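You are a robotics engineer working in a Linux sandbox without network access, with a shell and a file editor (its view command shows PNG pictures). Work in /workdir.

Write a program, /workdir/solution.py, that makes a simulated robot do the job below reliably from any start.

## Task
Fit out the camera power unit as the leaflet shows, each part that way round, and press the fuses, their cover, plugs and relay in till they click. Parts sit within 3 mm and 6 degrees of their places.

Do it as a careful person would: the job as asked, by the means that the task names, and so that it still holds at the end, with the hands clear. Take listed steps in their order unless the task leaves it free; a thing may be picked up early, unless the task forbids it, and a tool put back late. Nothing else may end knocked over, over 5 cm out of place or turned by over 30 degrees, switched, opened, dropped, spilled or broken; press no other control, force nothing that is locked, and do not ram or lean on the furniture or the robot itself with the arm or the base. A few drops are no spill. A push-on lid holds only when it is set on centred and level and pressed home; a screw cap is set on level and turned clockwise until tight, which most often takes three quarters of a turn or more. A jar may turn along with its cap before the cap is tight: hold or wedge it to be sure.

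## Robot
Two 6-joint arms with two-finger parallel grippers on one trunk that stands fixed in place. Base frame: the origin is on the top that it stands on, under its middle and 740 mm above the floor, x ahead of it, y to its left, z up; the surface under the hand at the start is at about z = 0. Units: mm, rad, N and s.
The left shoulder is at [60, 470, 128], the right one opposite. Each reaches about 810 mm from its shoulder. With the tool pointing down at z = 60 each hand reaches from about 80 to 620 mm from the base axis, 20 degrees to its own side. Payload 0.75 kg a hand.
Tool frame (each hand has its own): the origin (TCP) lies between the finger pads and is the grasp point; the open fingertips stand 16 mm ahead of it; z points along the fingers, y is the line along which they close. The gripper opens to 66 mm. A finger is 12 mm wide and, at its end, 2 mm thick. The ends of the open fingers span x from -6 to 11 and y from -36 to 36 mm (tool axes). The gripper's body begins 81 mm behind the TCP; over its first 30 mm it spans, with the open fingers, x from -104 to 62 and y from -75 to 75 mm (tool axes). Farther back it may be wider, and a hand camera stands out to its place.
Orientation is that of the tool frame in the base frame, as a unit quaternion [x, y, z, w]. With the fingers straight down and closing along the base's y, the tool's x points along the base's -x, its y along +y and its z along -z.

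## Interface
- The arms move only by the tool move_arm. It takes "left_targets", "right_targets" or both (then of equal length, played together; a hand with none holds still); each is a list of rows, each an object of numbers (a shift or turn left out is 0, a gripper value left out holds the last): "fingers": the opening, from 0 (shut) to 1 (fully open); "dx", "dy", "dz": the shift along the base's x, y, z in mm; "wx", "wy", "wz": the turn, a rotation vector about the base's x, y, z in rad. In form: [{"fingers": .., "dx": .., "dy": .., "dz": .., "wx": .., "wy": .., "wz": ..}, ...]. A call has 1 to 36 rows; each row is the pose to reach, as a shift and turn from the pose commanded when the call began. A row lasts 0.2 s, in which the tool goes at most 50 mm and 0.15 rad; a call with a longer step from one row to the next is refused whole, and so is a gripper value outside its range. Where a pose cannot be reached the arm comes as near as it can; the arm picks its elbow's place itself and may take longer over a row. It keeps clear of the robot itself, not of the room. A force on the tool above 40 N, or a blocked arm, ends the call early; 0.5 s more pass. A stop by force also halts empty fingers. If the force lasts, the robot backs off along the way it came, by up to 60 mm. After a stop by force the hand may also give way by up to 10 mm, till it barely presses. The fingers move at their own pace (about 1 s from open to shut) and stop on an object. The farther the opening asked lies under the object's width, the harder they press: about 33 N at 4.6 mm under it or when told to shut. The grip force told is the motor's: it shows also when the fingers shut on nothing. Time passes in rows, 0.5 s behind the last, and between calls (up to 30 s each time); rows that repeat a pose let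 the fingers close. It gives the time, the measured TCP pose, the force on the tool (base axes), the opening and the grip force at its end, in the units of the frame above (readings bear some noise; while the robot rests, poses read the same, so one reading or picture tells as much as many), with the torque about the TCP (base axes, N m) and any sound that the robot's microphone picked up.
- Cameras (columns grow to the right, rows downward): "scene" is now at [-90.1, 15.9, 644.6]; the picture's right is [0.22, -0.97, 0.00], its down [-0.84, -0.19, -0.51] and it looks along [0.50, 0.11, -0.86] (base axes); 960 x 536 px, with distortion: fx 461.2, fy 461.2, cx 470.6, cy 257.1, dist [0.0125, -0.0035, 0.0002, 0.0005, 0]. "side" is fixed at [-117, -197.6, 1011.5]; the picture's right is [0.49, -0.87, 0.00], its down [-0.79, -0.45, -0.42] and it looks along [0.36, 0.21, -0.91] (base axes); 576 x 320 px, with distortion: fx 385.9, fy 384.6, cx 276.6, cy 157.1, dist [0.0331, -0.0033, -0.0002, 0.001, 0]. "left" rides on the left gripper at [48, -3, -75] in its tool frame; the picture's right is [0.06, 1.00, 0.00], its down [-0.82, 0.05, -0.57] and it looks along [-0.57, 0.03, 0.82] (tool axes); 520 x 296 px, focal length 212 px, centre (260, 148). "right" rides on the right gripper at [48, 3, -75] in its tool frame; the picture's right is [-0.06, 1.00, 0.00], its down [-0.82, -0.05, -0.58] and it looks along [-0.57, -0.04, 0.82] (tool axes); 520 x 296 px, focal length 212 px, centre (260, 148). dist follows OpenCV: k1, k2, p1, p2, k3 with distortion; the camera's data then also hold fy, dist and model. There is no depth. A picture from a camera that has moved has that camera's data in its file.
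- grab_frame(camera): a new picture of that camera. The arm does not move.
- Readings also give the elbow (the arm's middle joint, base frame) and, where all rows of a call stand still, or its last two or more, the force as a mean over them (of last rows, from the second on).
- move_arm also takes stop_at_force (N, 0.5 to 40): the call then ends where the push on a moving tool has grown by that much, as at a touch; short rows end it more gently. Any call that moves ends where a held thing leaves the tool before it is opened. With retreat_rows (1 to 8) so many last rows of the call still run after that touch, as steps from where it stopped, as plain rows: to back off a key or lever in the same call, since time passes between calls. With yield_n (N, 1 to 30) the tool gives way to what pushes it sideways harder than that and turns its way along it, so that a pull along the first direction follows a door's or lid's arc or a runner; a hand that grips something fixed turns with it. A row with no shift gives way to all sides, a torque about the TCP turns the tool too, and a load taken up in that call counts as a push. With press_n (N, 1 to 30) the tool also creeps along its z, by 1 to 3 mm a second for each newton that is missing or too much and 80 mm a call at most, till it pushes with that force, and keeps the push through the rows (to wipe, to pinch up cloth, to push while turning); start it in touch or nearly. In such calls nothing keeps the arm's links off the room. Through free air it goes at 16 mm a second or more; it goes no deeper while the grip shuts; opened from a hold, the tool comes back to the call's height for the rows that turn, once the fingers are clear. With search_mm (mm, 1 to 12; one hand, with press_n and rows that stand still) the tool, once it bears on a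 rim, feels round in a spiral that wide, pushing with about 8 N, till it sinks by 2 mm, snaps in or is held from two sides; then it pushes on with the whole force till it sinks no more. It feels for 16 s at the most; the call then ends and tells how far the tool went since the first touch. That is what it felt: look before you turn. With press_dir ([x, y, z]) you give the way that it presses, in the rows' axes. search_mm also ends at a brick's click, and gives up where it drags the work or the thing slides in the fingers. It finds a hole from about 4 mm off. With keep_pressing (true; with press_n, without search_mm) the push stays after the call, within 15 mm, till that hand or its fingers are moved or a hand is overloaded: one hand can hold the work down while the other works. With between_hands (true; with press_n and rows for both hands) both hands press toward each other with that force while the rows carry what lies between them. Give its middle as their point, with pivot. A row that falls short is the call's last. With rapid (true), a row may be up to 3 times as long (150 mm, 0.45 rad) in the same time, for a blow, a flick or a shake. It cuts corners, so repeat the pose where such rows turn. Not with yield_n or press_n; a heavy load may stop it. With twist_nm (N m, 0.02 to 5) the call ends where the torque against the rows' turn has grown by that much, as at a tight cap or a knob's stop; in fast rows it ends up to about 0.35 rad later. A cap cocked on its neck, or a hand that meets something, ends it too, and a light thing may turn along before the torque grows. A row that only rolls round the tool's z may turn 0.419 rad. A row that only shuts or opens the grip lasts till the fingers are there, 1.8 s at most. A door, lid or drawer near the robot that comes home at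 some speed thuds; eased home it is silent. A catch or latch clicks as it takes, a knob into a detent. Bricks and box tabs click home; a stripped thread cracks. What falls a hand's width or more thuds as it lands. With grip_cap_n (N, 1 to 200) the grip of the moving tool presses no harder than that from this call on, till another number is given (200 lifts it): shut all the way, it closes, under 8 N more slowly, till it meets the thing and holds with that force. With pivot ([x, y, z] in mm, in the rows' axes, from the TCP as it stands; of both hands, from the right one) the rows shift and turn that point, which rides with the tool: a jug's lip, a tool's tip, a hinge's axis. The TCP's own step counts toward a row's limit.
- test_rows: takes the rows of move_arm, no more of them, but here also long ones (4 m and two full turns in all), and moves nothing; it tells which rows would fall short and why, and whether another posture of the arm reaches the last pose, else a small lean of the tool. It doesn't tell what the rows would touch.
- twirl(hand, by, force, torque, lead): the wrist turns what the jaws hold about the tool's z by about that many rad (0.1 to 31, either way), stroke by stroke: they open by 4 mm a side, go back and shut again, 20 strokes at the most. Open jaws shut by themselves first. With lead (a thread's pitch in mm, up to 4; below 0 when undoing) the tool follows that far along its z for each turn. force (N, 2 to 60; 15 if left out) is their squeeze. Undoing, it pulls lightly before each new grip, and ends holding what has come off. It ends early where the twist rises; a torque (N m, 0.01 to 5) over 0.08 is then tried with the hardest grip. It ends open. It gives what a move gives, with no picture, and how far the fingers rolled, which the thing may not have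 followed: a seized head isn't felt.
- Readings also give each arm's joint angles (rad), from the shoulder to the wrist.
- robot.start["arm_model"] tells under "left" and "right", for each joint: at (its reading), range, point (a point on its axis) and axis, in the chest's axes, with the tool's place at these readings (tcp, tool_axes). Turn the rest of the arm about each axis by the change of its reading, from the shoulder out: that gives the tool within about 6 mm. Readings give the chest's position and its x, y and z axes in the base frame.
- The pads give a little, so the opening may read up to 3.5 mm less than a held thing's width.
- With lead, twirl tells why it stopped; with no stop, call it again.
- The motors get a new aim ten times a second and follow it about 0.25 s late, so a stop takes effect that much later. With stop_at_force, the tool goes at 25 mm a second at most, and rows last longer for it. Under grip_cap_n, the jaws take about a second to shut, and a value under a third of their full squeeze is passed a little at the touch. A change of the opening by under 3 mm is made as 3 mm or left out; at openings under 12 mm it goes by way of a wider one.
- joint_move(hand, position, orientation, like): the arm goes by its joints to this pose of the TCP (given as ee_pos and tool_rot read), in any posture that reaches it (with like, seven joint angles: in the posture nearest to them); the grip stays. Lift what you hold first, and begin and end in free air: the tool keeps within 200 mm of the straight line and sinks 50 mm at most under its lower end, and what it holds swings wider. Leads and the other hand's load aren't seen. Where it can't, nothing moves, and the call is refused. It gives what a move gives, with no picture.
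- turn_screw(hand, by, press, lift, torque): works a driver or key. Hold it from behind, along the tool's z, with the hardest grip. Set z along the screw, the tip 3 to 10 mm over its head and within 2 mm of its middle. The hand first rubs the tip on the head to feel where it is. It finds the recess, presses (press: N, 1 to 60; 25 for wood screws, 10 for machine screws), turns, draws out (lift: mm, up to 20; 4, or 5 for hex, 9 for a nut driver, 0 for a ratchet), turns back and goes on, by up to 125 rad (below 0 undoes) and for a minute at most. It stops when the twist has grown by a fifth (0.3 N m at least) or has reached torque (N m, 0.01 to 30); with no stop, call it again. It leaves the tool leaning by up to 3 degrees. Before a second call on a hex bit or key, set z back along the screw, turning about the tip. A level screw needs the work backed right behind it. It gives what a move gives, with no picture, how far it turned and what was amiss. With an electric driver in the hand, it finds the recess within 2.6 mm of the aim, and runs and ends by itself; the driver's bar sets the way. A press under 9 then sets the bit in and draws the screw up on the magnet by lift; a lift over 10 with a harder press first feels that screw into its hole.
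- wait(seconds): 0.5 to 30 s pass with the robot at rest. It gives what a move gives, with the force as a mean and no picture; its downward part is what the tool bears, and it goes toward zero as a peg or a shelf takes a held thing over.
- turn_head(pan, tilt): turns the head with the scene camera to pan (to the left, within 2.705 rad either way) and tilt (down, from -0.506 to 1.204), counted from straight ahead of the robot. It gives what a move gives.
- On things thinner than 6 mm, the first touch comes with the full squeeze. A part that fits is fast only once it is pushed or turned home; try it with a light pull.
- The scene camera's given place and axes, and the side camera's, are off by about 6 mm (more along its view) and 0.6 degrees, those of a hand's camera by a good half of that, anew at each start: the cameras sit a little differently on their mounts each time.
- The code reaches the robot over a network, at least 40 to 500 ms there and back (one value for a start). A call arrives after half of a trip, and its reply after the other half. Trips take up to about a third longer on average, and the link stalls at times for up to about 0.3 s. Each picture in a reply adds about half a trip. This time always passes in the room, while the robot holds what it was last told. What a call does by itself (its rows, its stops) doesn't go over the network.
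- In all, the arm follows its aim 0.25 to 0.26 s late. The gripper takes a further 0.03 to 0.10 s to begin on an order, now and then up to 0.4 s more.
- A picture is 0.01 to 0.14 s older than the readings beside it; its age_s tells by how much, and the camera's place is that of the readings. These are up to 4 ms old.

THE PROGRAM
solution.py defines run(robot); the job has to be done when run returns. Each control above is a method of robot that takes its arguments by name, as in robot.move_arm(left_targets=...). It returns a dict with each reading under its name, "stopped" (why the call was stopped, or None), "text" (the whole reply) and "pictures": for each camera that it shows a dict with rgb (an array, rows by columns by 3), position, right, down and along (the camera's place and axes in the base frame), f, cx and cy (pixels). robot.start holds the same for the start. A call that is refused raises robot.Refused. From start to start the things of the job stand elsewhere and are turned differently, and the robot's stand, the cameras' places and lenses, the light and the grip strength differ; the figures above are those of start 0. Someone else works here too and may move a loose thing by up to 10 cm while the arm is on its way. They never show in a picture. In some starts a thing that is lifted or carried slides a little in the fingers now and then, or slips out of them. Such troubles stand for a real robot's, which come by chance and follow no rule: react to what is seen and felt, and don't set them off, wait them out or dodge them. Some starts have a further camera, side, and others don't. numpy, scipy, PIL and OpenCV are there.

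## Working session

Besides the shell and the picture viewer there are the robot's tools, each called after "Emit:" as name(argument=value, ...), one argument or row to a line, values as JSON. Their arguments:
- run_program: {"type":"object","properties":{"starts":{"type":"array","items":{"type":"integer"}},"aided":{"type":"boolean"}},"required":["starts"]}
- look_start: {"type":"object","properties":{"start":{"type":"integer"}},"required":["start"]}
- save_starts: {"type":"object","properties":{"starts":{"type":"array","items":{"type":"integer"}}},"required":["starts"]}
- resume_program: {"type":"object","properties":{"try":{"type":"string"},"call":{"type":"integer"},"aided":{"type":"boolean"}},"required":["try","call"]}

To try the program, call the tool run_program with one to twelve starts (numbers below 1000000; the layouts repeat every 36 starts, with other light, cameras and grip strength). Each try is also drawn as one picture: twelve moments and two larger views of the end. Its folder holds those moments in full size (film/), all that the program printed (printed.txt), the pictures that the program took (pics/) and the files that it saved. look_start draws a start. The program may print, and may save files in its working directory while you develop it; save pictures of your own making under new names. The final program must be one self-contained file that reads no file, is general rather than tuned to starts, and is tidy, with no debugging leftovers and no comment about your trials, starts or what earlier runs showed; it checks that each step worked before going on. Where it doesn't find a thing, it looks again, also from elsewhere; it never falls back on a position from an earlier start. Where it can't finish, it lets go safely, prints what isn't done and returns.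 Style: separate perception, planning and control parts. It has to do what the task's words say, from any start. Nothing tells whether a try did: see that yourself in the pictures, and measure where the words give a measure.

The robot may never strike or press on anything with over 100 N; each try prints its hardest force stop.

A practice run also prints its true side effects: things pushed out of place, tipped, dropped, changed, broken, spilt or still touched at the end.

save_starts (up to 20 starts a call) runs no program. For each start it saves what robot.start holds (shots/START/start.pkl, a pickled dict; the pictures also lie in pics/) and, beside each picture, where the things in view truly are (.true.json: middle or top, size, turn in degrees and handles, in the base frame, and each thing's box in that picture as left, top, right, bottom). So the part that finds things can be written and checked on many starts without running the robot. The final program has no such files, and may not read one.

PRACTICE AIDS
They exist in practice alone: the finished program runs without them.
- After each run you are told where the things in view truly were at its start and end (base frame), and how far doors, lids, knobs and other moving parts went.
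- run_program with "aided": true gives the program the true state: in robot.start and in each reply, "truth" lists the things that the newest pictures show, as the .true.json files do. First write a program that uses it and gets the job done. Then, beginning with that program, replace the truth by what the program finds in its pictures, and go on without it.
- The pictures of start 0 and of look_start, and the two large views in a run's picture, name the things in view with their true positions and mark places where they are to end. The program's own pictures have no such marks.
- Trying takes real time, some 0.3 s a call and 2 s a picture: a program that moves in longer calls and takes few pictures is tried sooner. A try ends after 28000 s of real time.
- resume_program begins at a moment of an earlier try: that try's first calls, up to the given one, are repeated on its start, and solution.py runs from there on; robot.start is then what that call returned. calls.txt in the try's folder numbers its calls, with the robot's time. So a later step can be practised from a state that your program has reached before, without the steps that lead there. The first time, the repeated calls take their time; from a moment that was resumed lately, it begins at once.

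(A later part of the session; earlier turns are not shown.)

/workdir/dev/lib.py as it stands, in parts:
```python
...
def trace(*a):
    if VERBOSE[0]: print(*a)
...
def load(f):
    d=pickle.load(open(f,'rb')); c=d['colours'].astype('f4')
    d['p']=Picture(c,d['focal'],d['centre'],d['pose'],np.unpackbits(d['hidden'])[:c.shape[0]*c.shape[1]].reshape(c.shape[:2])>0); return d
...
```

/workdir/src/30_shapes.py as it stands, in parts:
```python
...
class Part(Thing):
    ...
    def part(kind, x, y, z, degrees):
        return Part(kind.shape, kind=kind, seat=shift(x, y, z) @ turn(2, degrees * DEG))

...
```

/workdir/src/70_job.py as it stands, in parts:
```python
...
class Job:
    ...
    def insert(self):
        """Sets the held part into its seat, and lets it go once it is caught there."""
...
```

View /workdir/start0/pics/000_scene.png

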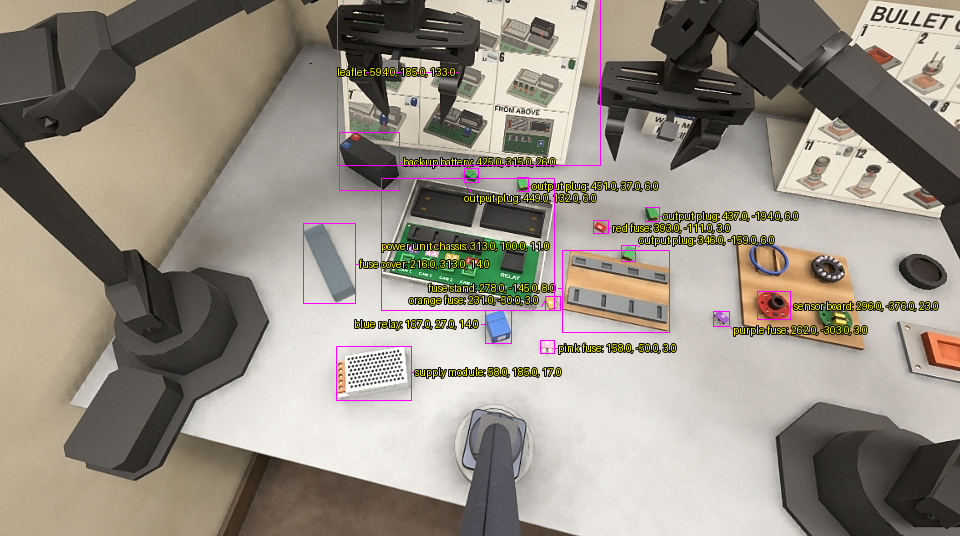

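```bash
cd /workdir && ls runs | tail -20; ls dev; cat dev/tr.sh; dev/tr.sh runs/028_start2 1 3000 170 | grep -v 'chassis\|TEXT' | sed -n 20,130p
```

```text
023_start4
023_start5
023_start8
024_start1
024_start2
024_start3
024_start5
024_start7
024_start8
025_start3
026_start2
027_start1
028_start1
028_start11
028_start13
028_start14
028_start2
028_start3
028_start4
028_start7
a1.py
an1.py
an2.py
an3.py
an4.pkl
an4.py
an4b.pkl
an5.py
ba1.pkl
ba1.py
ba2.pkl
ba2.py
base2.py
crops.pkl
crops.py
crops2.py
devtools.py
e10.py
e11.py
e12.py
e13.py
e14.py
e20.py
e21.py
e22.py
e23.py
e5.py
e6.py
e7.py
e8.py
e9.py
ed.py
ex1.py
ex2.py
ex3.py
ex4.py
ex_base.py
ex_view.py
f1.py
f2.py
feas.py
fing.py
h1.py
h2.py
i1.py
i2.py
kin0.py
kv.py
lib.py
m1.py
m2.py
m3.py
m4.py
m5.py
m6.py
mont.py
p1.py
p2.py
p3.py
q1.py
rect.py
s1.py
s2.py
s3.py
s4.py
s5.py
s6.py
s7.py
s8.py
sv.py
t1.pkl
t1.py
t2.py
t3.pkl
t3.py
t4.py
t5.pkl
t5.py
t6.py
tr.sh
track0.py
truthworld.py
#!/bin/bash
# tr.sh dir [from-line] [lines] [width]
tail -n +${2:-1} $1/trace.txt | head -n ${3:-1000} | sed 's/np.float64//g; s/  */ /g; s/\[ /[/g; s/ \]/]/g; s/-0\.\([] ]\)/0\1/g; s/\([0-9]\)\.\([] ]\)/\1\2/g' | cut -c1-${4:-190}
 118 52 8 held 51.7 [-0.2 0 0 -0.1 -0.2 0] ev 0.73
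 118 52 9 off seat [0.6 0.2 0.1 0.2 -0.1 0] [1.8 -1.2 10.3] TRUE [0.9 -1.1 0.2] y-90 t0
 127 57 9 inspect supply [0.3 -0.8 0 0 1.3 0.2] ev [79 79 79 4] TRUE [0.9 -1.1 0.2] y-90 t0
 127 57 10 CHECKPOINT 57 fit battery
 135 60 11 spotted fuse 88 (512 537) batt 68 (359 405) plug 93 (116 258) rela 92 (382 -119) plug 86 (86 -69) plug 85 (75 142) plug 85 (71 77) red 77 (140 158) purp 73 (35
 144 64 11 located battery left score 0.5 lead 0.22 tint 0.63 0.57 78 [359.1 404.2 25.1] [0 0 1] was [359.5 405.7 26.1]
 144 64 13 neighbour 0.84 363 [0.1 -0.7 0.5 0 0.1 0.2]
 144 64 13 pick battery left cost 0.0 gap 57.1 depth 22.0 width 43.1 [0 0 -1] 
 147 66 13 above 0.69 [-0.3 0.3 -0.6 0.3 -0.1 0.1] ev 0.58
 150 69 14 down -0.7 [-0.6 0.4 -1 0.3 0.2 0.1] [0.8 0.9 6.4]
 151 70 14 shut 42.7 [-0.5 -0.1 -1.4 0 0.1 -0.3]
 153 72 14 held 42.7 [0.4 0 -1.8 -0.1 0 0.1] ev 0.5
 157 73 15 CHECKPOINT 73 insert battery
 159 74 15 held 42.7 [0.5 -0.1 -0.3 -0.3 0.4 -0.4] ev 0.54
 159 74 16 off seat [-1.5 0.3 23.2 0.4 0.3 0.6] [1 -1.4 1.2] TRUE [-1.1 1 23.9] y-89 t1
 161 76 16 held 42.7 [-0.3 0.1 0.4 -0.2 -0.4 -0.2] ev 0.58
 161 76 17 off seat [0.1 1.7 16.7 -0.3 -0.3 -0.6] [1 -2.4 0] TRUE [-0.1 3 17.9] y-90 t1
 163 78 17 lined up 12.0 [0.5 0 12.5 0 -0.2 0]
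 168 83 17 lowered -2.0 [-0.2 -0.9 -0.9 -0.1 0 0] [-1.2 -0.7 4.3]
 168 84 17 held 42.7 [-0.4 -0.1 0.5 0.1 -0.3 -0.3] ev 0.54
 168 84 18 off seat [-0.2 -0.7 -0.7 -0.2 0.1 0] [-1.2 -0.7 4.3] TRUE [-0.1 1 -0.1] y-90 t0
 176 89 18 inspect battery [-0.6 0.8 -0.6 0.3 1.1 0.3] ev [56 56 55 57] TRUE [-0.1 1 -0.1] y-90 t0
 176 89 19 CHECKPOINT 89 fit purple fuse
 184 92 20 spotted fuse 88 (514 539) plug 93 (116 258) rela 92 (382 -119) plug 86 (86 -69) plug 85 (75 142) plug 85 (71 77) red 77 (140 158) purp 73 (351 -57) oran 68 (37
 193 96 20 located purple fuse left score 0.62 lead 0.1 tint 0.86 0.93 40 [342.4 -53.7 6.4] [-1 -0.2 -0.1] was [351.3 -57.1 2.5]
 193 96 22 neighbour 0.89 109 [-0.8 -0.1 0.1 0.1 0.2 0]
 232 119 22 calibration 42 [1.1 1.4 0.5 1.4 0.7 1.2 0.9 1.2 0.3 0.6]
 232 119 22 calibrated right [0.7 0.8 0 0 0 0]
 240 123 22 located purple fuse right score 0.65 lead 0.04 tint 0.87 0.97 56 [343.5 -53.7 6.3] [-1 -0.2 -0.1] was [342.4 -53.7 6.4]
 244 125 22 located purple fuse right score 0.64 lead 0.09 tint 0.83 0.98 84 [343.5 -53.6 6.4] [-1 -0.2 -0.2] was [342.4 -53.7 6.4]
 244 125 25 neighbour 0.85 177 [1.5 0.7 -0.1 -0.2 -0.6 -0.1]
 244 125 25 pick purple fuse right cost 1.38 gap 33.0 depth 4.7 width 19.0 [-0.2 -0.1 -1] staged
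 249 128 25 above 0.91 [-0.3 -0.2 -0.1 -0.2 -0.2 0.6] ev 0.68
 251 131 26 down -0.7 [-0.4 -0.6 0.7 -0.2 0.1 0.1] [-1.7 -3.1 7.1]
 252 132 26 shut 17.8 [-0.1 -0.4 -0.6 -0.3 0 0.2]
 254 134 26 held 17.8 [-0.9 -0.1 0.5 -0.1 0.6 0] ev 0.64
 265 138 27 held 17.8 [0.1 0 0.2 0 0.5 -0.1] ev 0.38
 280 147 28 located purple fuse left score 0.59 lead 0.04 tint 0.72 0.8 47 [159.5 43.3 2.6] [-1 0 0] was [160 40 2.6]
 287 150 28 located purple fuse left score 0.63 lead 0.08 tint 0.8 0.86 67 [159.4 43.4 2.4] [-1 0 0] was [160 40 2.6]
 287 150 31 pick purple fuse left cost 0.78 gap 33.0 depth 4.7 width 19.0 [0.4 -0.7 -0.6] 
 291 152 31 above 0.82 [0.3 -0.1 -0.2 -0.2 0.6 0.3] ev 0.71
 293 155 32 down -0.7 [0 -0.5 -0.3 -0.1 0.2 0.2] [0.4 -1.6 7.1]
 294 156 32 shut 17.8 [-1.6 -0.8 -0.4 -0.1 0 0.1]
 295 158 32 held 17.8 [-0.8 -0.1 0.7 0.3 -0.4 -0.2] ev 0.75
 303 160 33 CHECKPOINT 160 insert purple fuse
 304 161 33 held 17.8 [0.2 0.1 0.1 0.1 0.4 -0.2] ev 0.65
 304 161 34 off seat [1.4 1.5 25.2 0.1 -0.2 0.2] [0.5 -1.8 5.9] TRUE [2 1 25.8] y-89 t0
 306 163 34 held 17.8 [0.3 0.1 0.2 0.1 0.9 -0.2] ev 0.66
 306 163 35 off seat [0.1 0 16.5 0.8 -0.1 -0.1] [2.5 -1.7 4.9] TRUE [0 0 17.8] y-89 t0
 308 165 35 lined up 12.0 [-0.1 0 12.2 0 0 0.1]
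 312 169 35 lowered 0.5 [-0.1 0.2 3.6 0 -0.3 0.2] [-8.9 8.2 12.1]
 313 170 35 push 6 [-0.1 0.2 4.3 0 -0.2 0.2] [1.5 -2.5 13.5] [0 0]
 314 171 35 push 11 [-0.4 0.3 3.8 0 0 -0.1] [-0.9 -0.3 17.3] [0.1 -0.1]
 315 172 35 push 16 [-0.4 0.3 0 0.1 0.3 -0.3] [0.7 -1.8 16.5] [0.4 -0.3]
 316 173 35 held 17.8 [0.3 0.1 0.1 0.1 0.6 -0.2] ev 0.61
 316 173 36 off seat [-0.2 0.6 -0.7 0.1 0.2 -0.3] [0.7 -1.8 16.5] TRUE [0 0 -0.1] y-90 t2
 322 178 36 inspect purple fuse [0.1 0.4 1.6 -1.5 -0.1 0.4] ev [55 56 56 34] TRUE [0 0 -0.1] y-90 t2
 326 184 37 push 6 [-1.3 1.1 3.5 -0.1 0.2 0] [-3.5 3.3 10] [0 0]
 327 185 37 push 11 [-1.3 1 3.2 -0.1 0.2 0] [-2.1 -1.8 17.2] [0.9 -0.8]
 330 188 37 inspect purple fuse [0 -0.5 -1 -1.4 0.2 0] ev [55 54 37 36] TRUE [0 0 -0.1] y-90 t1
 330 188 38 CHECKPOINT 188 fit pink fuse
 336 191 39 spotted fuse 89 (512 537) rela 93 (444 -123) plug 93 (116 258) plug 86 (86 -69) plug 85 (75 142) plug 85 (71 77) red 77 (140 158) oran 68 (376 34) pink 57 (31
 344 195 39 located pink fuse left score 0.36 lead 0.04 tint 0.19 0.62 32 [320.2 -181.7 3.1] [-1 0 0] was [318.7 -180.3 2.5]
 350 198 39 located pink fuse left score 0.41 lead 0.02 tint 0.29 0.65 54 [320.3 -182.3 3] [-1 0.1 0.1] was [318.7 -180.3 2.5]
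 360 203 42 located pink fuse right score 0.48 lead 0.1 tint 0.51 0.93 56 [321.4 -182.4 3.1] [-1 0 0] was [320.3 -182.3 3]
 364 205 42 located pink fuse right score 0.46 lead 0.05 tint 0.43 0.92 83 [321.2 -182.4 3.1] [-1 0 0] was [320.3 -182.3 3]
 365 205 45 pick pink fuse right cost 0.8 gap 33.0 depth 4.7 width 19.0 [0 0 -1] staged
 368 207 45 above 0.83 [0.2 -0.3 -0.3 -0.1 0.1 0.1] ev 0.58
 370 210 46 down -0.7 [0.6 -0.9 -0.2 0 -0.1 0.3] [3.2 2.4 5.8]
 371 211 46 shut 17.8 [0.2 -1.3 -1.5 -0.2 -0.1 0.3]
 373 213 46 held 17.8 [-1.2 0 0.1 0 -0.7 -0.2] ev 0.58
 381 216 47 held 17.8 [-0.3 -0.1 0.3 0 -0.4 -0.2] ev 0.39
 395 225 48 located pink fuse left score 0.62 lead 0.08 tint 0.75 0.87 54 [158.9 41.4 3] [-1 0 0] was [160 40 2.6]
 395 225 50 pick pink fuse left cost 0.74 gap 33.0 depth 4.7 width 19.0 [0.4 -0.7 -0.6] 
 403 228 50 above 0.83 [-0.1 -0.1 -0.6 0.4 0.2 0] ev 0.54
 405 232 51 down -1.2 [0.5 0.3 0.5 -0.1 0.3 0.2] [2.2 5.2 5.8]
 406 233 51 shut 17.8 [0.6 0.4 0.3 0.1 -0.1 0.4]
 408 235 51 held 17.8 [-0.8 -0.1 0.9 0.1 -0.4 0] ev 0.74
 416 237 52 CHECKPOINT 237 insert pink fuse
 417 238 52 held 17.8 [0 0 0.1 0 0.2 -0.1] ev 0.51
 417 238 53 off seat [-0.9 -0.4 23.9 -0.6 -0.2 0.2] [1.8 -0.9 6.5] TRUE [-1 0 24.8] y91 t1
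 419 240 53 held 17.8 [0.2 0 0.2 0 0.9 0] ev 0.56
 419 240 54 off seat [0.8 0.1 16.4 -0.9 -0.2 0.1] [-5.4 2.1 3.9] TRUE [1 0 17.8] y91 t1
 423 244 54 lined up 10.5 [0.6 -0.1 11.1 0.1 -0.2 -0.2]
 427 248 54 lowered 0.5 [-0.2 -3.1 4.5 -0.4 -0.2 -0.3] [-1.6 2.5 14.8]
 429 249 54 push 6 [-0.1 -2.7 4.8 -0.4 0.2 0.2] [-3.1 -4 6.9] [0 0]
 430 250 54 push 11 [-0.4 -1.1 4.1 0 0.3 0.1] [1.7 -5.5 10.2] [0.1 1.9]
 431 251 54 push 16 [-0.4 2.5 2.5 0.4 0.3 0.3] [6.8 -2.7 14.4] [0.4 2.6]
 432 252 54 push 21 [-0.6 3.6 1.9 0.7 0.2 0.2] [3.2 1.9 20.5] [0.6 0.9]
 433 253 54 held 17.8 [0.1 0.1 -0.2 0 0.4 0] ev 0.51
 433 253 55 off seat [-0.3 4 1.2 0.8 0.2 0.2] [3.2 1.9 20.5] TRUE [0 2 3.9] y91 t14
 436 255 55 held 17.8 [0.4 0.1 0.1 0.1 1.3 -0.1] ev 0.56
 436 255 56 off seat [1.3 3.4 21 0.2 0.1 0.2] [-0.4 -0.5 -9.1] TRUE [1 2 23.8] y91 t15
 438 257 56 held 17.8 [-0.2 0 -0.4 0 -0.4 0] ev 0.49
 438 257 57 off seat [0.2 -1.4 16.1 1.5 -0.2 -0.2] [1.1 0.1 6.7] TRUE [0 -3 17.8] y90 t15
 441 259 57 lined up 12.0 [0.6 0.2 12.2 0.2 0.1 -0.1]
 444 262 57 lowered 3.0 [0 -0.4 6.9 -0.6 -0.1 0] [-5.6 7.5 13.8]
 445 263 57 push 6 [0 -0.1 7.7 -0.5 0.1 0.4] [1.1 0.1 9.3] [0 0]
 446 264 57 push 11 [0 2.2 6.1 0.1 0.2 0.4] [4.6 1 12.9] [0 0.1]
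 448 265 57 push 16 [-0.4 4.1 4.4 0.6 0.5 0.9] [3.1 6.7 16.8] [0 -1.5]
 449 266 57 push 21 [-0.3 5.7 1.2 1.3 0.4 1.1] [2.5 10.5 17.4] [0.3 -3]
 450 267 57 held 17.8 [-2.2 0 -2.2 0 -0.3 0] ev 0.44
 450 267 58 off seat [0.1 8.5 0.4 1 0.5 1] [2.5 10.5 17.4] TRUE [0 2 7.9] y92 t46
 453 269 58 held 17.8 [-2.4 -0.2 -2.1 0 -0.6 0] ev 0.36
 453 269 59 off seat [0 9.1 21.1 1.1 0.7 0.9] [0 -2.1 -10.6] TRUE [0 3 28.8] y92 t47
 455 271 59 held 17.8 SLID [-3.5 -0.3 1.6 -0.1 1.7 0] ev 0.42
 455 271 60 off seat [0.5 -0.2 11.4 -2.4 0.5 0.3] [0.6 2.7 5.5] TRUE [0 -6 22.8] y91 t48
 455 271 60 TROUBLE it has moved in the fingers
 466 276 60 held 17.8 LOOSE [0.2 0.4 0.1 0.1 -0.1 -0.1] ev 0.3
 480 288 62 spotted fuse 89 (512 539) rela 94 (444 -123) plug 93 (116 258) plug 86 (86 -69) plug 85 (75 142) plug 85 (71 77) red 77 (140 158) oran 69 (376 35) pink 41 (16
 480 288 62 CHECKPOINT 288 fit pink fuse
```

```bash
cd /workdir && for r in runs/028_start{1,2,3,4,14,7}; do echo == $r; dev/tr.sh $r 1 3000 170 | awk '/CHECKPOINT.*insert.*fuse$/{p=1} /CHECKPOINT.*(fit|check)/{p=0} p' | grep 'lined up\|lowered\|push\|off seat\|CHECK' | cut -d' ' -f5- | sed 's/CHECKPOINT/\n/; s/off seat/OFF/' | awk '{ if ($0 ~ /OFF/) {n=split($0,a,"TRUE"); split(a[1],b,"]"); split(b[1],c," "); printf "| %s %s %s T%s ", c[2],c[3],c[4],a[2]} else if ($0 ~ /push/) {split($0,b,"]"); split(b[1],c," "); printf "p%s(%s %s %s) ", c[2],c[3],c[4],c[5]} else if ($0 ~ /lined|lowered/) {split($0,b,"["); split(b[2],c," "); split(b[3],d,"]"); printf "L(%s %s %s; %s) ", c[1],c[2],c[3],d[1]} else printf "\n%s ", $0 }' | tr -d '[]' | grep -v '^ *$' | cut -c1-520; done
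```

```text
== runs/028_start1
 150 insert purple fuse | 1.9 1.2 26.5 T 2 1 27.8 y-90 t1 | 0.2 0.6 16.4 T 0 0 17.8 y-91 t0 L(0 0.2 13.1; ) L(0.3 0.4 4.1; -2.4 3.4 9.7) p6(0.3 0.4 5) p11(0.3 0.4 4) p16(0.5 0.5 0.6) | -0.2 0 -0.3 T 0 0 0.9 y-91 t2 p6(-0.3 0.8 3.9) p11(-0.3 0.9 3.6) 
 216 insert pink fuse | -1 -1 22.6 T -1 -1 22.8 y92 t1 | -0.7 -0.1 15 T -1 0 15.8 y92 t3 L(-0.5 0.1 15.8; ) L(0.1 -1.6 5; 0.6 3.4 10.9) p6(0 -1.2 5) p11(0 0.2 4.2) p16(0.1 1.3 3.3) p21(0 1.7 1.6) | -0.4 0.9 0.9 T 0 1 1.9 y91 t5 p6(-0.6 -0.7 5.3) 
 279 insert orange fuse | 1.2 0.4 27.4 T 1 0 27.8 y-89 t2 | -0.2 0.5 14.4 T 0 0 14.8 y-89 t2 L(0.6 0.3 11.4; ) L(1.1 0.2 4.4; 6.2 -9.7 11.9) p6(1.1 0.2 5.1) p11(1 0.4 3.9) p16(0.9 0.4 0.5) | 0.2 0.1 -0.9 T 0 0 -0.1 y-90 t2 p6(-0.3 0.3 3.6) p11(-0.2 0.4 3.4) p6(-0.9 1.4 3.4) p11(-0.9 1.3 3.4) 
 336 insert red fuse | 0.4 -1.5 22.4 T 0 -1 21.8 y88 t3 | -0.1 -0.6 13 T 0 0 15.8 y88 t2 L(-0.4 -0.3 12.3; ) L(0.8 -1.7 7.5; 3.2 -2.5 8.8) p6(-1.3 1.2 4.9) p11(-1.9 1.4 3.2) p16(-1.6 1.4 2.9) p21(-1.4 1.5 2.7) | -1.7 1.1 -0.8 T -2 2 2.9 y89 t1 p6(0.4 0.5 6.4) p11(0.4 0.4 6.3) p16(0.4 0.5 6.2) p21(0.4 0.5 6.1) p6(0 -0.1 6.4) p11(-0.1 0 6.3) p16(0 0.1 6.3) p21(0 0.2 6.2) p26(0.1 0.2 6.2) 
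 389 insert red fuse | -0.8 -0.1 23.5 T -1 1 23.8 y89 t1 | 0.4 -0.6 17.4 T 0 0 17.8 y90 t1 L(-0.2 0.5 11.5; ) L(0.1 -0.1 5.5; 1.4 -0.4 11.6) p6(0.2 0 6.2) p11(0.1 -0.1 5.2) p16(0 0 4.7) p21(0.4 0.7 -0.1) | -0.3 0.4 -0.9 T 0 1 -1.1 y90 t2 
== runs/028_start2
 160 insert purple fuse | 1.4 1.5 25.2 T 2 1 25.8 y-89 t0 | 0.1 0 16.5 T 0 0 17.8 y-89 t0 L(-0.1 0 12.2; ) L(-0.1 0.2 3.6; -8.9 8.2 12.1) p6(-0.1 0.2 4.3) p11(-0.4 0.3 3.8) p16(-0.4 0.3 0) | -0.2 0.6 -0.7 T 0 0 -0.1 y-90 t2 p6(-1.3 1.1 3.5) p11(-1.3 1 3.2) 
 237 insert pink fuse | -0.9 -0.4 23.9 T -1 0 24.8 y91 t1 | 0.8 0.1 16.4 T 1 0 17.8 y91 t1 L(0.6 -0.1 11.1; ) L(-0.2 -3.1 4.5; -1.6 2.5 14.8) p6(-0.1 -2.7 4.8) p11(-0.4 -1.1 4.1) p16(-0.4 2.5 2.5) p21(-0.6 3.6 1.9) | -0.3 4 1.2 T 0 2 3.9 y91 t14 | 1.3 3.4 21 T 1 2 23.8 y91 t15 | 0.2 -1.4 16.1 T 0 -3 17.8 y90 t15 L(0.6 0.2 12.2; ) L(0 -0.4 6.9; -5.6 7.5 13.8) p6(0 -0.1 7.7) p11(0 2.2 6.1) p16(-0.4 4.1 4.4) p21(-0.3 5.7 1.2) | 0.1 8.5 0.4 T 0 2 7.9 y92 t46 | 0 9.1 21.1 T 0 3 28.8 y92 t47 | 0.5 -0.2 11.4 T 0 -6 22.8 y
 308 insert pink fuse | -0.1 -0.1 22.5 T 0 1 22.8 y91 t2 | 0.5 -0.8 16.4 T 0 -1 16.8 y90 t1 L(0.5 0.8 10.9; ) L(-0.1 -0.9 3.9; -2.5 4.3 14.6) p6(-0.2 -0.9 4.5) p11(-0.1 -1 4.1) p16(-0.1 -0.3 3.4) p21(-0.3 1.4 0.8) | 0.1 1.3 -0.5 T 0 1 0.9 y90 t5 p6(0.2 -0.7 4.8) p11(0.1 -0.5 3.5) 
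 356 insert orange fuse | -0.2 1.1 21.6 T 0 1 22.8 y91 t1 | 0.5 -1.8 16.4 T 0 -2 17.8 y90 t2 L(0.7 -0.5 16.2; ) L(-0.6 -1.8 4.4; -0.3 5.1 13.7) p6(-0.4 -1.3 4.5) p11(-0.6 1 3.2) p16(-0.6 1.1 2.9) p21(-0.7 2.2 1) | -0.2 3.2 -4.5 T 0 1 2.9 y90 t10 | 1.4 0.8 27 T 1 0 29.8 y90 t10 | 0.1 0.8 12 T 0 -1 18.8 y90 t9 L(0.1 0.3 10.7; ) L(-0.1 -1.6 3.6; -2.9 5.4 13.3) p6(-0.5 -1.2 3.4) p11(-0.3 1.1 2.3) p16(-0.6 2.2 1.2) p21(-0.5 2.8 0.1) | -0.3 2.3 4 T 0 2 3.9 y91 t13 | 0.1 3.4 21.8 T 0 3 21.8 y91 t13 | 0.2 -0.8 16.8 T 0 -4 
 435 insert orange fuse | 0.9 -0.1 20.9 T 1 0 21.8 y90 t2 | -0.5 -0.8 16.5 T -1 0 16.8 y90 t1 L(0.3 -0.3 11.1; ) L(-0.3 -1 3.4; -5.1 -0.8 14.2) p6(-0.2 -0.8 4.1) p11(-0.3 -0.8 3.9) p16(-0.6 0.5 1.1) p21(-0.6 0.5 1) | -0.3 1.4 2.8 T 0 0 1.9 y90 t2 
 478 insert orange fuse | 0.2 0.4 21.8 T 0 1 21.8 y91 t1 | 0.5 0.6 15.5 T 0 1 15.8 y91 t2 L(0.3 -0.2 12; ) L(-0.5 -1.3 5.4; -1.5 3 14) p6(-0.5 -1.1 6.1) p11(-0.7 0.6 5.2) p16(-0.8 1.2 4.6) p21(-0.6 2.3 3.4) | -0.5 2.5 2.8 T -1 2 3.9 y91 t9 | -1.8 2.7 23.1 T -2 2 23.8 y91 t10 | 1 -0.3 17.7 T 1 -1 18.8 y91 t11 L(-1 0.5 10.9; ) L(1.4 -2.2 8.5; -6 5.1 17.7) p6(1.4 -1.1 9) p11(1.3 0.3 8.3) p16(0.7 4.3 4.9) p21(0.7 6.2 0.9) | 1.4 7.3 -8.5 T 1 3 6.9 y91 t49 
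 537 insert orange fuse | -0.4 0.5 22.7 T -1 1 23.8 y91 t1 | 0.3 -0.3 16 T 0 0 16.8 y91 t0 L(0 0.4 11.7; ) L(-0.4 -1.2 4.6; -11 3.8 14.5) p6(-0.5 -1 5.3) p11(-0.6 -0.4 4.2) p16(-0.8 2.8 2.6) p21(-0.5 3.2 1.9) | 0 3.2 1.1 T 0 2 3.9 y90 t13 | 0.3 3.2 24.6 T 0 2 26.8 y90 t13 | 0 0.1 16.2 T 0 -1 17.8 y90 t12 L(-1.5 -0.2 12; ) L(0 -0.5 6.8; -13.4 6.3 14.7) p6(0.1 -0.5 7.8) p11(-0.2 1 6.9) p16(-0.4 4.5 3.2) p21(-0.5 5.7 1.9) | 0.4 6.2 -2.4 T 0 2 7.9 y90 t42 | 0 6.3 24.8 T 0 2 31.8 y90 t42 | 0 -0.1 15.6 T 0 -5 21.8 y90 t4
 617 insert orange fuse | -1.5 -0.1 20.8 T -2 0 21.8 y90 t0 | -0.9 -0.1 15.8 T -1 1 15.8 y90 t0 L(1 -1.3 10.8; ) L(-0.3 -2.2 5.1; -2 2.8 13.9) 
6 -0.4 -1.8 5 -0.2 0.6 0.5 0.2 -2.8 4.3 0 0 
11 -0.4 0.4 4 0.2 0.5 0.3 -2.5 -5.3 8.6 0.3 1.3 
16 -0.4 0.6 3.8 0.2 0.3 0.2 -1.1 -3.8 14.3 0.6 1 
21 -0.6 1.8 1.5 0.6 0.3 0.3 -1.1 -3.5 14.8 0.9 0.6 
seat -0.4 2.8 2.5 -6.1 0.2 0.3 -1.1 -3.5 14.8 TRUE 0 1 1.9 y90 t7 
6 0.2 -1.2 5.3 -0.1 0 0.1 2 -3.6 12.6 0 0 
11 0.1 -1.2 3.2 -0.3 -0.1 0.1 4.6 -4.6 15.7 -0.1 0.9 
686 insert red fuse 
seat -0.2 -0.4 21.3 -0.1 0.1 0.7 1.5 1 6.8 TRUE -1 0 21.8 y90 t1 
seat -0.8 0.2 16.5 -0.2 0.1 -0.6 -4.7 2.5 3.5 TRUE -2 1 16.8 y89 t1 
up 10.5 0.8 0.9 13 -0.1 -0.4 0.1 
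0.5 0.1 -2.5 3.7 -0.7 -0.5 -0.1 -7.2 5.5 11 
6 0.2 -2.2 4.1 -0.5 0.2 0.5 -1.9 -4.2 8.1 0 0 
11 -0.2 0.1 2.9 -0.2 0 0.2 5.7 -7.4 11.5 -0.1 1.5 
16 -0.3 1.7 1.5 0.2 -0.1 0.2 5.5 -4.7 15.4 0 1.5 
21 -0.3 1.7 1.4 0.3 -0.2 0.2 7 -3.1 18.1 0.2 0.3 
seat 0.2 1.3 1 0.2 -0.2 0 7 -3.1 18.1 TRUE 0 1 2.9 y90 t7 
6 -0.5 -0.7 5.2 -0.1 0 0.2 2.4 -3.6 12.9 0 0 
6 -0.6 -0.2 4.6 -0.2 0 0.2 2.3 -3.9 12.6 0 0 
11 -0.9 0 3.4 0 0 0 -3.7 2.3 12.9 0.5 0.2 
== runs/028_start3
 129 insert purple fuse | 3.7 -1.6 21.3 T 4 -1 22.8 y90 t0 | -1 -0.6 15.6 T -1 0 16.8 y90 t1 L(-0.1 0.8 10.7; ) L(0.2 -0.5 3.4; -3.5 2.2 11.7) p6(0.2 -0.5 4.2) p11(0.1 -0.1 2.8) p16(0.1 1.4 0.2) p21(-0.4 1.7 -0.9) | -0.9 1 -0.9 T 0 1 0.9 y90 t6 p6(-0.2 -0.2 4.8) p11(-0.2 0.8 3.7) 
 223 insert pink fuse | -0.4 -1.2 23.8 T -1 0 24.8 y90 t0 | -0.6 -0.1 14.1 T -1 0 16.8 y90 t3 L(0.7 0.1 10.3; ) L(0.1 -0.8 4.5; -4.1 1.1 9.1) p6(0 0.3 3.9) p11(0 1.1 3.5) p16(0 2 1.9) p21(-0.3 2.7 0.5) | -0.6 2.2 0 T 0 2 2.9 y91 t11 p6(-0.1 -0.3 5.5) p11(-0.2 0.3 3.2) 
 299 insert orange fuse | -0.2 1.6 22.9 T 0 3 23.8 y91 t2 | 0.2 -0.9 15.7 T 0 0 16.8 y92 t1 L(-0.1 0 10.8; ) L(-0.3 -1.4 4.3; -0.8 2 10.7) p6(-0.3 -0.9 4.2) p11(-0.3 1.3 2.6) p16(-0.6 2.7 0.9) p21(-0.6 2.8 0.8) | -0.5 2.6 0.3 T 0 2 2.9 y92 t11 p6(-0.7 -1 5.6) p11(-0.8 0.2 3.1) 
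 377 insert red fuse | 0.1 -1.1 27.7 T 0 -1 28.8 y-90 t0 | 1 0.8 15.9 T 1 1 17.8 y-90 t0 L(0.4 -0.4 11.5; ) L(0.4 1.1 4.2; -3.5 6 6.3) p6(0.3 1.1 4.4) p11(0.4 1 3.5) p16(0.3 1.1 0) | 0 0.9 -1.5 T 0 0 0.9 y-90 t2 p6(-0.4 0.1 4.2) p11(-0.3 -0.2 3) 
== runs/028_start4
 107 insert purple fuse | -0.9 -0.5 24.1 T -1 -1 25.8 y-90 t1 | 0.3 0.7 15.8 T 0 0 17.8 y-90 t1 L(0.4 0.4 11.1; ) L(0.1 0.4 4.6; -0.9 -2.8 11.9) p6(0.1 0.4 5.1) p11(0.2 0.6 4.5) p16(-0.1 0.3 3) p21(0.1 0.3 -0.7) | -0.3 0.4 -1.5 T 0 0 -0.1 y-91 t1 p6(-0.1 0.5 3.3) p11(-0.2 0.7 2.8) 
 153 insert pink fuse | -0.9 -1.6 27.3 T -1 -3 23.8 y90 t4 
 183 insert pink fuse | 0.5 -1.3 22.1 T 0 -1 22.8 y90 t1 | 0.6 -1 15.5 T 0 -1 16.8 y90 t2 L(0.1 -0.9 15.5; ) L(0.1 -2.3 3.3; -5.5 -3.9 7.6) p6(0.1 -1.1 4.1) p11(0.1 0.4 2.3) p16(-0.3 2.2 -0.5) | -0.4 1.7 -1 T 0 1 0.9 y91 t9 p6(0.1 0.1 3.7) p11(0.2 0.5 2.5) 
 250 insert orange fuse | 1.3 0.4 24 T 1 0 25.8 y-91 t1 | -0.1 0.7 15.8 T 0 0 17.8 y-90 t1 L(0.5 0.1 13.3; ) L(0 0.3 3.2; 1.5 -3.7 12) p6(0 0.3 3.8) p11(-0.2 0.4 2.3) p16(0 0.3 -0.8) | -0.1 0.3 -1.5 T 0 0 0.9 y-90 t1 p6(-0.1 0.4 3.6) p11(-0.2 0.6 2.4) 
 347 insert red fuse | -1.2 -1 24.2 T -1 -1 24.8 y-90 t1 | 0 0.4 16.2 T 0 0 16.8 y-90 t1 L(-0.7 0.4 10; ) L(0.3 -0.1 5.5; 0.7 -2 11.1) p6(0.1 0 5.4) p11(0.3 -0.1 4.7) p16(0.2 0.1 -0.4) | -0.3 0.3 -1.6 T 0 0 -0.1 y-90 t1 p6(-0.7 2.6 2.4) p11(-0.7 2.5 2.3) 
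== runs/028_start14
 158 insert purple fuse | -0.8 -0.5 24.1 T -1 -1 25.8 y-90 t1 | -0.6 -0.6 16.1 T -1 -1 16.8 y-90 t1 L(0 0.4 10.3; ) L(0.3 -0.1 6.6; 2.1 -3.7 7.8) p6(0.3 0.2 6.9) p11(0.2 -0.2 4.8) p16(0.5 0 3.7) p21(0.3 0 -0.6) | 0.1 0 -1 T 0 0 -0.1 y-90 t2 p6(-0.8 1 3.8) p11(-1.1 1.1 3.2) 
 227 insert pink fuse | 0.3 0 27.1 T 0 0 27.8 y-90 t1 | -0.9 -0.9 16.2 T -1 -1 17.8 y-90 t1 L(0.4 0 11.7; ) L(-0.2 -0.1 4.5; -10.4 15 9.9) p6(-0.2 0.2 4.3) p11(-0.2 0.3 4) p16(-0.2 0.2 0) | -0.1 -0.3 -0.9 T 0 0 -0.1 y-90 t2 p6(0.1 0.2 3.6) p11(0.1 0.3 3.2) 
 295 insert orange fuse | 1.8 0.2 25.8 T 2 0 27.8 y-90 t1 | 0.5 -0.3 16.4 T 0 -1 17.8 y-89 t0 L(-0.3 0.3 11.7; ) L(0.1 0.1 4.2; -2.4 3.1 9.9) p6(0 0.4 3.2) p11(0 0.3 -0.1) | 0.1 0.2 -1.2 T 0 0 0.9 y-90 t1 p6(-0.9 0.5 4.3) p11(-1.1 0.7 3.2) 
 365 insert red fuse | -0.6 0.2 24.8 T -1 1 25.8 y90 t0 | 0 -0.5 14.8 T 0 0 16.8 y90 t1 L(0.1 0 12; ) L(0.4 -2.2 4.8; -0.9 4.4 10.7) p6(0.3 -2.2 5.3) p11(0.1 -0.2 4.1) p16(0 1.5 2.5) p21(0.2 2.4 1.1) | -0.1 1.8 0 T 0 1 2.9 y90 t10 p6(0.5 -1.6 5.8) p11(0.3 0.4 3.8) 
== runs/028_start7
 162 insert purple fuse | 0.6 1 23.9 T 1 1 24.8 y-91 t2 | 0.3 0.4 15 T 0 0 15.8 y-90 t1 L(0.1 -0.6 12.9; ) L(-0.5 0.2 4.3; -1.7 0.7 10.1) p6(-0.5 0.2 4.9) p11(-0.6 0.2 4.1) p16(-0.5 0.3 0.6) | 0 0.5 -0.2 T 0 0 0.9 y-90 t1 p6(-0.4 -0.3 4.4) p11(-0.3 0 3.2) 
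 233 insert pink fuse | -0.3 0.4 21.5 T -1 1 21.8 y90 t2 | 1.4 -0.5 16.5 T 1 0 16.8 y90 t2 L(-0.5 -0.3 10.8; ) L(0.1 -1.6 6; -2.2 3.3 13.2) p6(-0.2 -0.2 5.4) p11(-0.3 0.5 4.8) p16(-0.2 1 4.3) p21(-0.7 2.2 2.1) | -0.2 1.7 1.6 T 0 1 1.9 y90 t7 p6(-0.9 -1.2 4.2) 
 304 insert orange fuse | -0.2 -0.5 23.9 T 0 0 22.8 y91 t2 | 1.4 0.5 15.8 T 2 1 15.8 y91 t1 L(0.4 -0.1 12.7; ) L(-0.5 -0.8 6.6; 1.8 -1.2 8.9) p6(-0.4 0.2 6.4) p11(-0.8 1.4 5.1) p16(-0.8 1.4 4.5) p21(-0.9 2.3 2.3) | -0.2 3.4 -3.9 T 0 1 1.9 y91 t8 
 346 insert orange fuse | 0.9 -0.7 23.4 T 1 0 23.8 y91 t1 | -0.8 0.4 15.3 T -1 1 15.8 y90 t1 L(0.5 0.1 11.4; ) L(-0.5 -1.7 5.3; -2 1.1 13.3) p6(-0.7 -1.1 5.2) p11(-0.7 0.4 4.2) p16(-0.5 2.3 2.8) p21(-0.9 2.7 1.4) | -0.2 2.1 0.8 T 0 2 2.9 y90 t10 p6(-0.2 -1.1 4.9) 
 417 insert red fuse | 1.8 0.1 27.6 T 2 0 28.8 y-90 t0 | 0.3 0.1 15.4 T 0 0 16.8 y-89 t1 L(-0.7 0.9 9.6; ) L(-0.2 0.1 3.1; -14.4 28.5 3.3) p6(-0.2 0.1 4.1) p11(0.1 -0.1 3.5) p16(-0.2 0 0.2) | 0 0.6 -0.9 T 0 0 0.9 y-90 t1 p6(-0.2 0.3 3.2) p11(-0.3 0.4 2.9) 
```

```bash
cd /workdir && cat dev/lib.py dev/p1.py | head -60; cat > dev/w1.py <<'E'
import sys,glob,re,pickle; sys.path.insert(0,'dev')
from lib import *
for r in ['028_start1','028_start2','028_start3','028_start4','028_start14','028_start7']:
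    L=open('runs/%s/trace.txt'%r).read().splitlines()
    for i,l in enumerate(L):
        m=re.search(r'CHECKPOINT (\d+) insert (\w+) fuse$',l)
        if not m: continue
        d=pickle.load(open('runs/%s/keep/state_%s.pkl'%(r,m[1]),'rb'))
        h=d['hold']; part=d['parts'][h[1]]; tool=d['chassis']@part[2]@h[5]
        t=next(x for x in L[i:] if 'TRUE' in x).split('TRUE')[1]
        print(r,m[1],m[2],'tool z',tool[:3,2].round(2),'x',tool[:3,0].round(2),'in part',h[5][:3,3].round(1),h[5][:3,2].round(2),t)
E
python3 dev/w1.py
```

```text
import glob,pickle,sys,os,time,json
sys.path.insert(0,'/workdir/dev'); sys.path.insert(0,'/workdir')
from mont import mont
VERBOSE=[True]
def trace(*a):
    if VERBOSE[0]: print(*a)
def keep(*a,**k): pass
for _f in sorted(glob.glob('/workdir/src/[1-8]*.py')): exec(compile(open(_f).read(),_f,'exec'))
np.set_printoptions(precision=2,suppress=True,linewidth=200)
def rgb(p): return np.clip(p.colours@np.linalg.inv(OPPONENT).T,0,255).astype('u1')[:,:,::-1]
def draw(p,items,s=2,mask=False,im=None):
    im=cv2.resize(rgb(p) if im is None else im,None,fx=s,fy=s,interpolation=cv2.INTER_CUBIC)
    if mask:
        c=cv2.findContours(cv2.resize(p.hidden.astype('u1'),None,fx=s,fy=s),cv2.RETR_LIST,cv2.CHAIN_APPROX_SIMPLE)[0]; cv2.drawContours(im,c,-1,(0,255,255),1)
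    for sh,T in items:
        e=edges_as_seen(p,sh,T); uv=p.project(apply(T,e.points))[0]
        for a,b in zip(uv-e.tangents*.6,uv+e.tangents*.6): cv2.line(im,tuple(np.int32(((a+.5)*s-.5)*16)),tuple(np.int32(((b+.5)*s-.5)*16)),(255,0,255),1,cv2.LINE_AA,4)
    return im
def trace_text(r): pass
def shapes():
    d={p.kind.name:p.shape for p in parts_in_order()}; d.update(chassis=CHASSIS,stand=STAND); return d
def load(f):
    d=pickle.load(open(f,'rb')); c=d['colours'].astype('f4')
    d['p']=Picture(c,d['focal'],d['centre'],d['pose'],np.unpackbits(d['hidden'])[:c.shape[0]*c.shape[1]].reshape(c.shape[:2])>0); return d
def zoomed(p,point,span,items=(),half=150,gain=1.0):
    px,depth=p.project(point); z=2*half/(span*p.focal/depth)
    v=Picture(p.colours,p.focal,p.centre,p.pose).crop(px,half,z); v.colours=v.colours*gain; a=rgb(v).copy()
    for sh,T in items:
        e=edges_as_seen(p,sh,T)
        for u in v.project(apply(T,e.points))[0]: cv2.circle(a,tuple(np.int32(np.clip(u,-99,999)*16)),14,(255,0,255),-1,cv2.LINE_AA,4)
    return a[::-1,::-1].copy()
def rectify(p,T,xr,yr,h,s=6,axes=(0,1,2),step=10):
    X,Y=np.meshgrid(np.arange(xr[0],xr[1],1/s),np.arange(yr[1],yr[0],-1/s)); P=np.zeros(X.shape+(3,)); P[...,axes[0]]=X; P[...,axes[1]]=Y; P[...,axes[2]]=h
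    a=rgb(Picture(p.sample(p.project(apply(T,P))[0]),1,0,None)).copy()
    if step:
        for x in range(int(np.ceil(xr[0]/step))*step,int(xr[1]),step): cv2.line(a,(int((x-xr[0])*s),0),(int((x-xr[0])*s),8),(255,0,255),1); cv2.putText(a,str(x),(int((x-xr[0])*s)-8,a.shape[0]-3),0,.35,(255,0,255))
        for y in range(int(np.ceil(yr[0]/step))*step,int(yr[1]),step): cv2.line(a,(0,int((yr[1]-y)*s)),(8,int((yr[1]-y)*s)),(255,0,255),1); cv2.putText(a,str(y),(10,int((yr[1]-y)*s)+4),0,.35,(255,0,255))
    return a
from lib import *
exec(open('/workdir/dev/devtools.py').read().split('def _pack')[1].join(['def _pack','']).split('def resumed')[0])
class FakeRobot:
    Refused=RuntimeError
    def __init__(s,n=0): s.start=pickle.load(open('/workdir/shots/%d/start.pkl'%n,'rb'))
def job_at(path):
    j=Job(FakeRobot()); restore(j,path); return j
if __name__=='__main__':
    print(sorted(glob.glob('runs/023_start5/keep/state*')))
    j=job_at('runs/023_start5/keep/state_123.pkl' if len(sys.argv)<2 else sys.argv[1]); part=j.scene.parts[2]
    d=load(sorted(glob.glob('runs/023_start5/keep/*look_purple*'))[3]); part.pose=d['items'][0][1]
    st=j.scene.stand()[0]; print('stand',st.pose[:3,3],heading(st.pose[:3,0])*57,st.doubt,'part in stand',(inverse(st.pose)@part.pose).round(2))
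    for t in j.scene.things([part]): 
        dd=t.shape.distances(apply(inverse(t.pose),[part.centre]))[0]
        if dd<40: print('near',t.shape.size,t.centre,t.doubt,dd)
    for side in ('left','right'):
        pl=j.cell.planners[side]
        for g in grips_on(part.kind,part.pose):
            if pl.posture(part.pose@g.pose) is not None: 
                r=opening_for(pl,part,part.pose,g)
                if r[1]>-4.5: print(side,g.width,round(g.depth,1),round(g.cost,2),g.fitting,np.round(r,1))
    cv2.imwrite('view/a.png',zoomed(d['p'],part.centre,110,[(STAND,st.pose),(part.shape,part.pose)],300))
028_start1 150 purple tool z [-0.01  0.64 -0.76] x [-0.    0.76  0.64] in part [-15.4   0.1  24.9] [ 0.64  0.   -0.77]  [ 2.   1.  27.8] y-90 t1
028_start1 216 pink tool z [-0.   -0.73 -0.68] x [-0.   -0.68  0.73] in part [-16.    0.1  22.7] [ 0.73 -0.   -0.68]  [-1.  -1.  22.8] y92 t1
028_start1 279 orange tool z [-0.    0.64 -0.77] x [-0.    0.77  0.64] in part [-15.2   0.1  25.4] [ 0.64 -0.   -0.77]  [ 1.   0.  27.8] y-89 t2
028_start1 336 red tool z [ 0.   -0.65 -0.76] x [ 0.01 -0.76  0.65] in part [-15.2   0.1  24.7] [ 0.65  0.   -0.76]  [ 0.  -1.  21.8] y88 t3
028_start1 389 red tool z [ 0.    0.01 -1.  ] x [-0.01  1.    0.01] in part [ 2.9  0.3 27.8] [-0.01 -0.   -1.  ]  [-1.   1.  23.8] y89 t1
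028_start2 160 purple tool z [-0.    0.65 -0.76] x [-0.    0.76  0.65] in part [-14.9  -0.   24.8] [ 0.65 -0.   -0.76]  [ 2.   1.  25.8] y-89 t0
028_start2 237 pink tool z [ 0.   -0.65 -0.76] x [ 0.01 -0.76  0.65] in part [-15.9  -0.   25.4] [ 0.65 -0.   -0.76]  [-1.   0.  24.8] y91 t1
028_start2 308 pink tool z [ 0.   -0.65 -0.76] x [ 0.01 -0.76  0.65] in part [-15.7   0.   24.6] [ 0.65 -0.   -0.76]  [ 0.   1.  22.8] y91 t2
028_start2 356 orange tool z [ 0.01 -0.72 -0.7 ] x [ 0.01 -0.7   0.72] in part [-15.5  -0.   24.5] [ 0.72  0.   -0.7 ]  [ 0.   1.  22.8] y91 t1
028_start2 435 orange tool z [ 0.   -0.71 -0.71] x [ 0.01 -0.71  0.71] in part [-15.4  -0.   23.1] [ 0.71 -0.   -0.71]  [ 1.   0.  21.8] y90 t2
028_start2 478 orange tool z [ 0.   -0.64 -0.77] x [ 0.01 -0.77  0.64] in part [-14.9   0.   24.9] [ 0.64 -0.   -0.77]  [ 0.   1.  21.8] y91 t1
028_start2 537 orange tool z [ 0.   -0.7  -0.71] x [ 0.01 -0.71  0.7 ] in part [-15.6   0.   22.7] [ 0.7  -0.   -0.71]  [-1.   1.  23.8] y91 t1
028_start2 617 orange tool z [ 0.   -0.72 -0.7 ] x [ 0.01 -0.7   0.72] in part [-15.5  -0.1  23.6] [ 0.72 -0.   -0.7 ]  [-2.   0.  21.8] y90 t0
028_start2 686 red tool z [ 0.01 -0.72 -0.69] x [ 0.01 -0.69  0.72] in part [-16.   -0.1  22.7] [ 0.72 -0.   -0.69]  [-1.   0.  21.8] y90 t1
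028_start3 129 purple tool z [ 0.02 -0.73 -0.68] x [ 0.02 -0.68  0.73] in part [-16.    0.   24.1] [ 0.73  0.   -0.68]  [ 4.  -1.  22.8] y90 t0
028_start3 223 pink tool z [ 0.02 -0.72 -0.69] x [ 0.02 -0.69  0.72] in part [-16.    0.1  24.2] [ 0.72  0.   -0.7 ]  [-1.   0.  24.8] y90 t0
028_start3 299 orange tool z [ 0.01 -0.67 -0.75] x [ 0.01 -0.75  0.67] in part [-16.7   0.1  23.7] [ 0.66 -0.   -0.75]  [ 0.   3.  23.8] y91 t2
028_start3 377 red tool z [-0.02  0.65 -0.76] x [-0.02  0.76  0.65] in part [-15.2   0.1  25.1] [ 0.65  0.   -0.76]  [ 0.  -1.  28.8] y-90 t0
028_start4 107 purple tool z [-0.    0.66 -0.75] x [0.01 0.75 0.66] in part [-15.7   0.   24.8] [ 0.66 -0.   -0.75]  [-1.  -1.  25.8] y-90 t1
028_start4 153 pink tool z [-0.01 -0.65 -0.76] x [-0.   -0.76  0.65] in part [-15.8   0.1  24.1] [ 0.65 -0.   -0.76]  [-1.  -3.  23.8] y90 t4
028_start4 183 pink tool z [-0.   -0.66 -0.75] x [-0.   -0.75  0.66] in part [-15.4   0.   25.2] [ 0.66 -0.   -0.75]  [ 0.  -1.  22.8] y90 t1
028_start4 250 orange tool z [ 0.    0.66 -0.75] x [0.   0.75 0.66] in part [-15.1  -0.1  25.1] [ 0.66 -0.   -0.76]  [ 1.   0.  25.8] y-91 t1
028_start4 347 red tool z [ 0.    0.65 -0.76] x [0.   0.76 0.65] in part [-14.7   0.1  25.4] [ 0.65 -0.   -0.76]  [-1.  -1.  24.8] y-90 t1
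028_start14 158 purple tool z [ 0.01  0.64 -0.77] x [0.01 0.77 0.64] in part [-14.9   0.1  25.1] [ 0.64 -0.   -0.77]  [-1.  -1.  25.8] y-90 t1
028_start14 227 pink tool z [ 0.    0.64 -0.77] x [0.01 0.77 0.64] in part [-15.1   0.1  25. ] [ 0.64 -0.   -0.77]  [ 0.   0.  27.8] y-90 t1
028_start14 295 orange tool z [ 0.01  0.63 -0.78] x [0.02 0.78 0.63] in part [-15.2   0.1  25. ] [ 0.63 -0.   -0.77]  [ 2.   0.  27.8] y-90 t1
028_start14 365 red tool z [-0.   -0.65 -0.76] x [-0.01 -0.76  0.65] in part [-15.9   0.   25.9] [ 0.65  0.   -0.76]  [-1.   1.  25.8] y90 t0
028_start7 162 purple tool z [ 0.01  0.66 -0.75] x [-0.    0.75  0.66] in part [-14.7   0.   23.9] [ 0.66  0.   -0.75]  [ 1.   1.  24.8] y-91 t2
028_start7 233 pink tool z [-0.   -0.72 -0.69] x [-0.   -0.69  0.72] in part [-15.1   0.   23.8] [ 0.72 -0.   -0.69]  [-1.   1.  21.8] y90 t2
028_start7 304 orange tool z [-0.   -0.67 -0.74] x [-0.   -0.74  0.67] in part [-14.8   0.   23.6] [ 0.67 -0.   -0.74]  [ 0.   0.  22.8] y91 t2
028_start7 346 orange tool z [-0.   -0.72 -0.7 ] x [-0.   -0.7   0.72] in part [-15.8   0.1  22.9] [ 0.72 -0.   -0.7 ]  [ 1.   0.  23.8] y91 t1
028_start7 417 red tool z [-0.    0.64 -0.77] x [0.   0.77 0.64] in part [-14.9   0.1  24.8] [ 0.64  0.   -0.77]  [ 2.   0.  28.8] y-90 t0
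```

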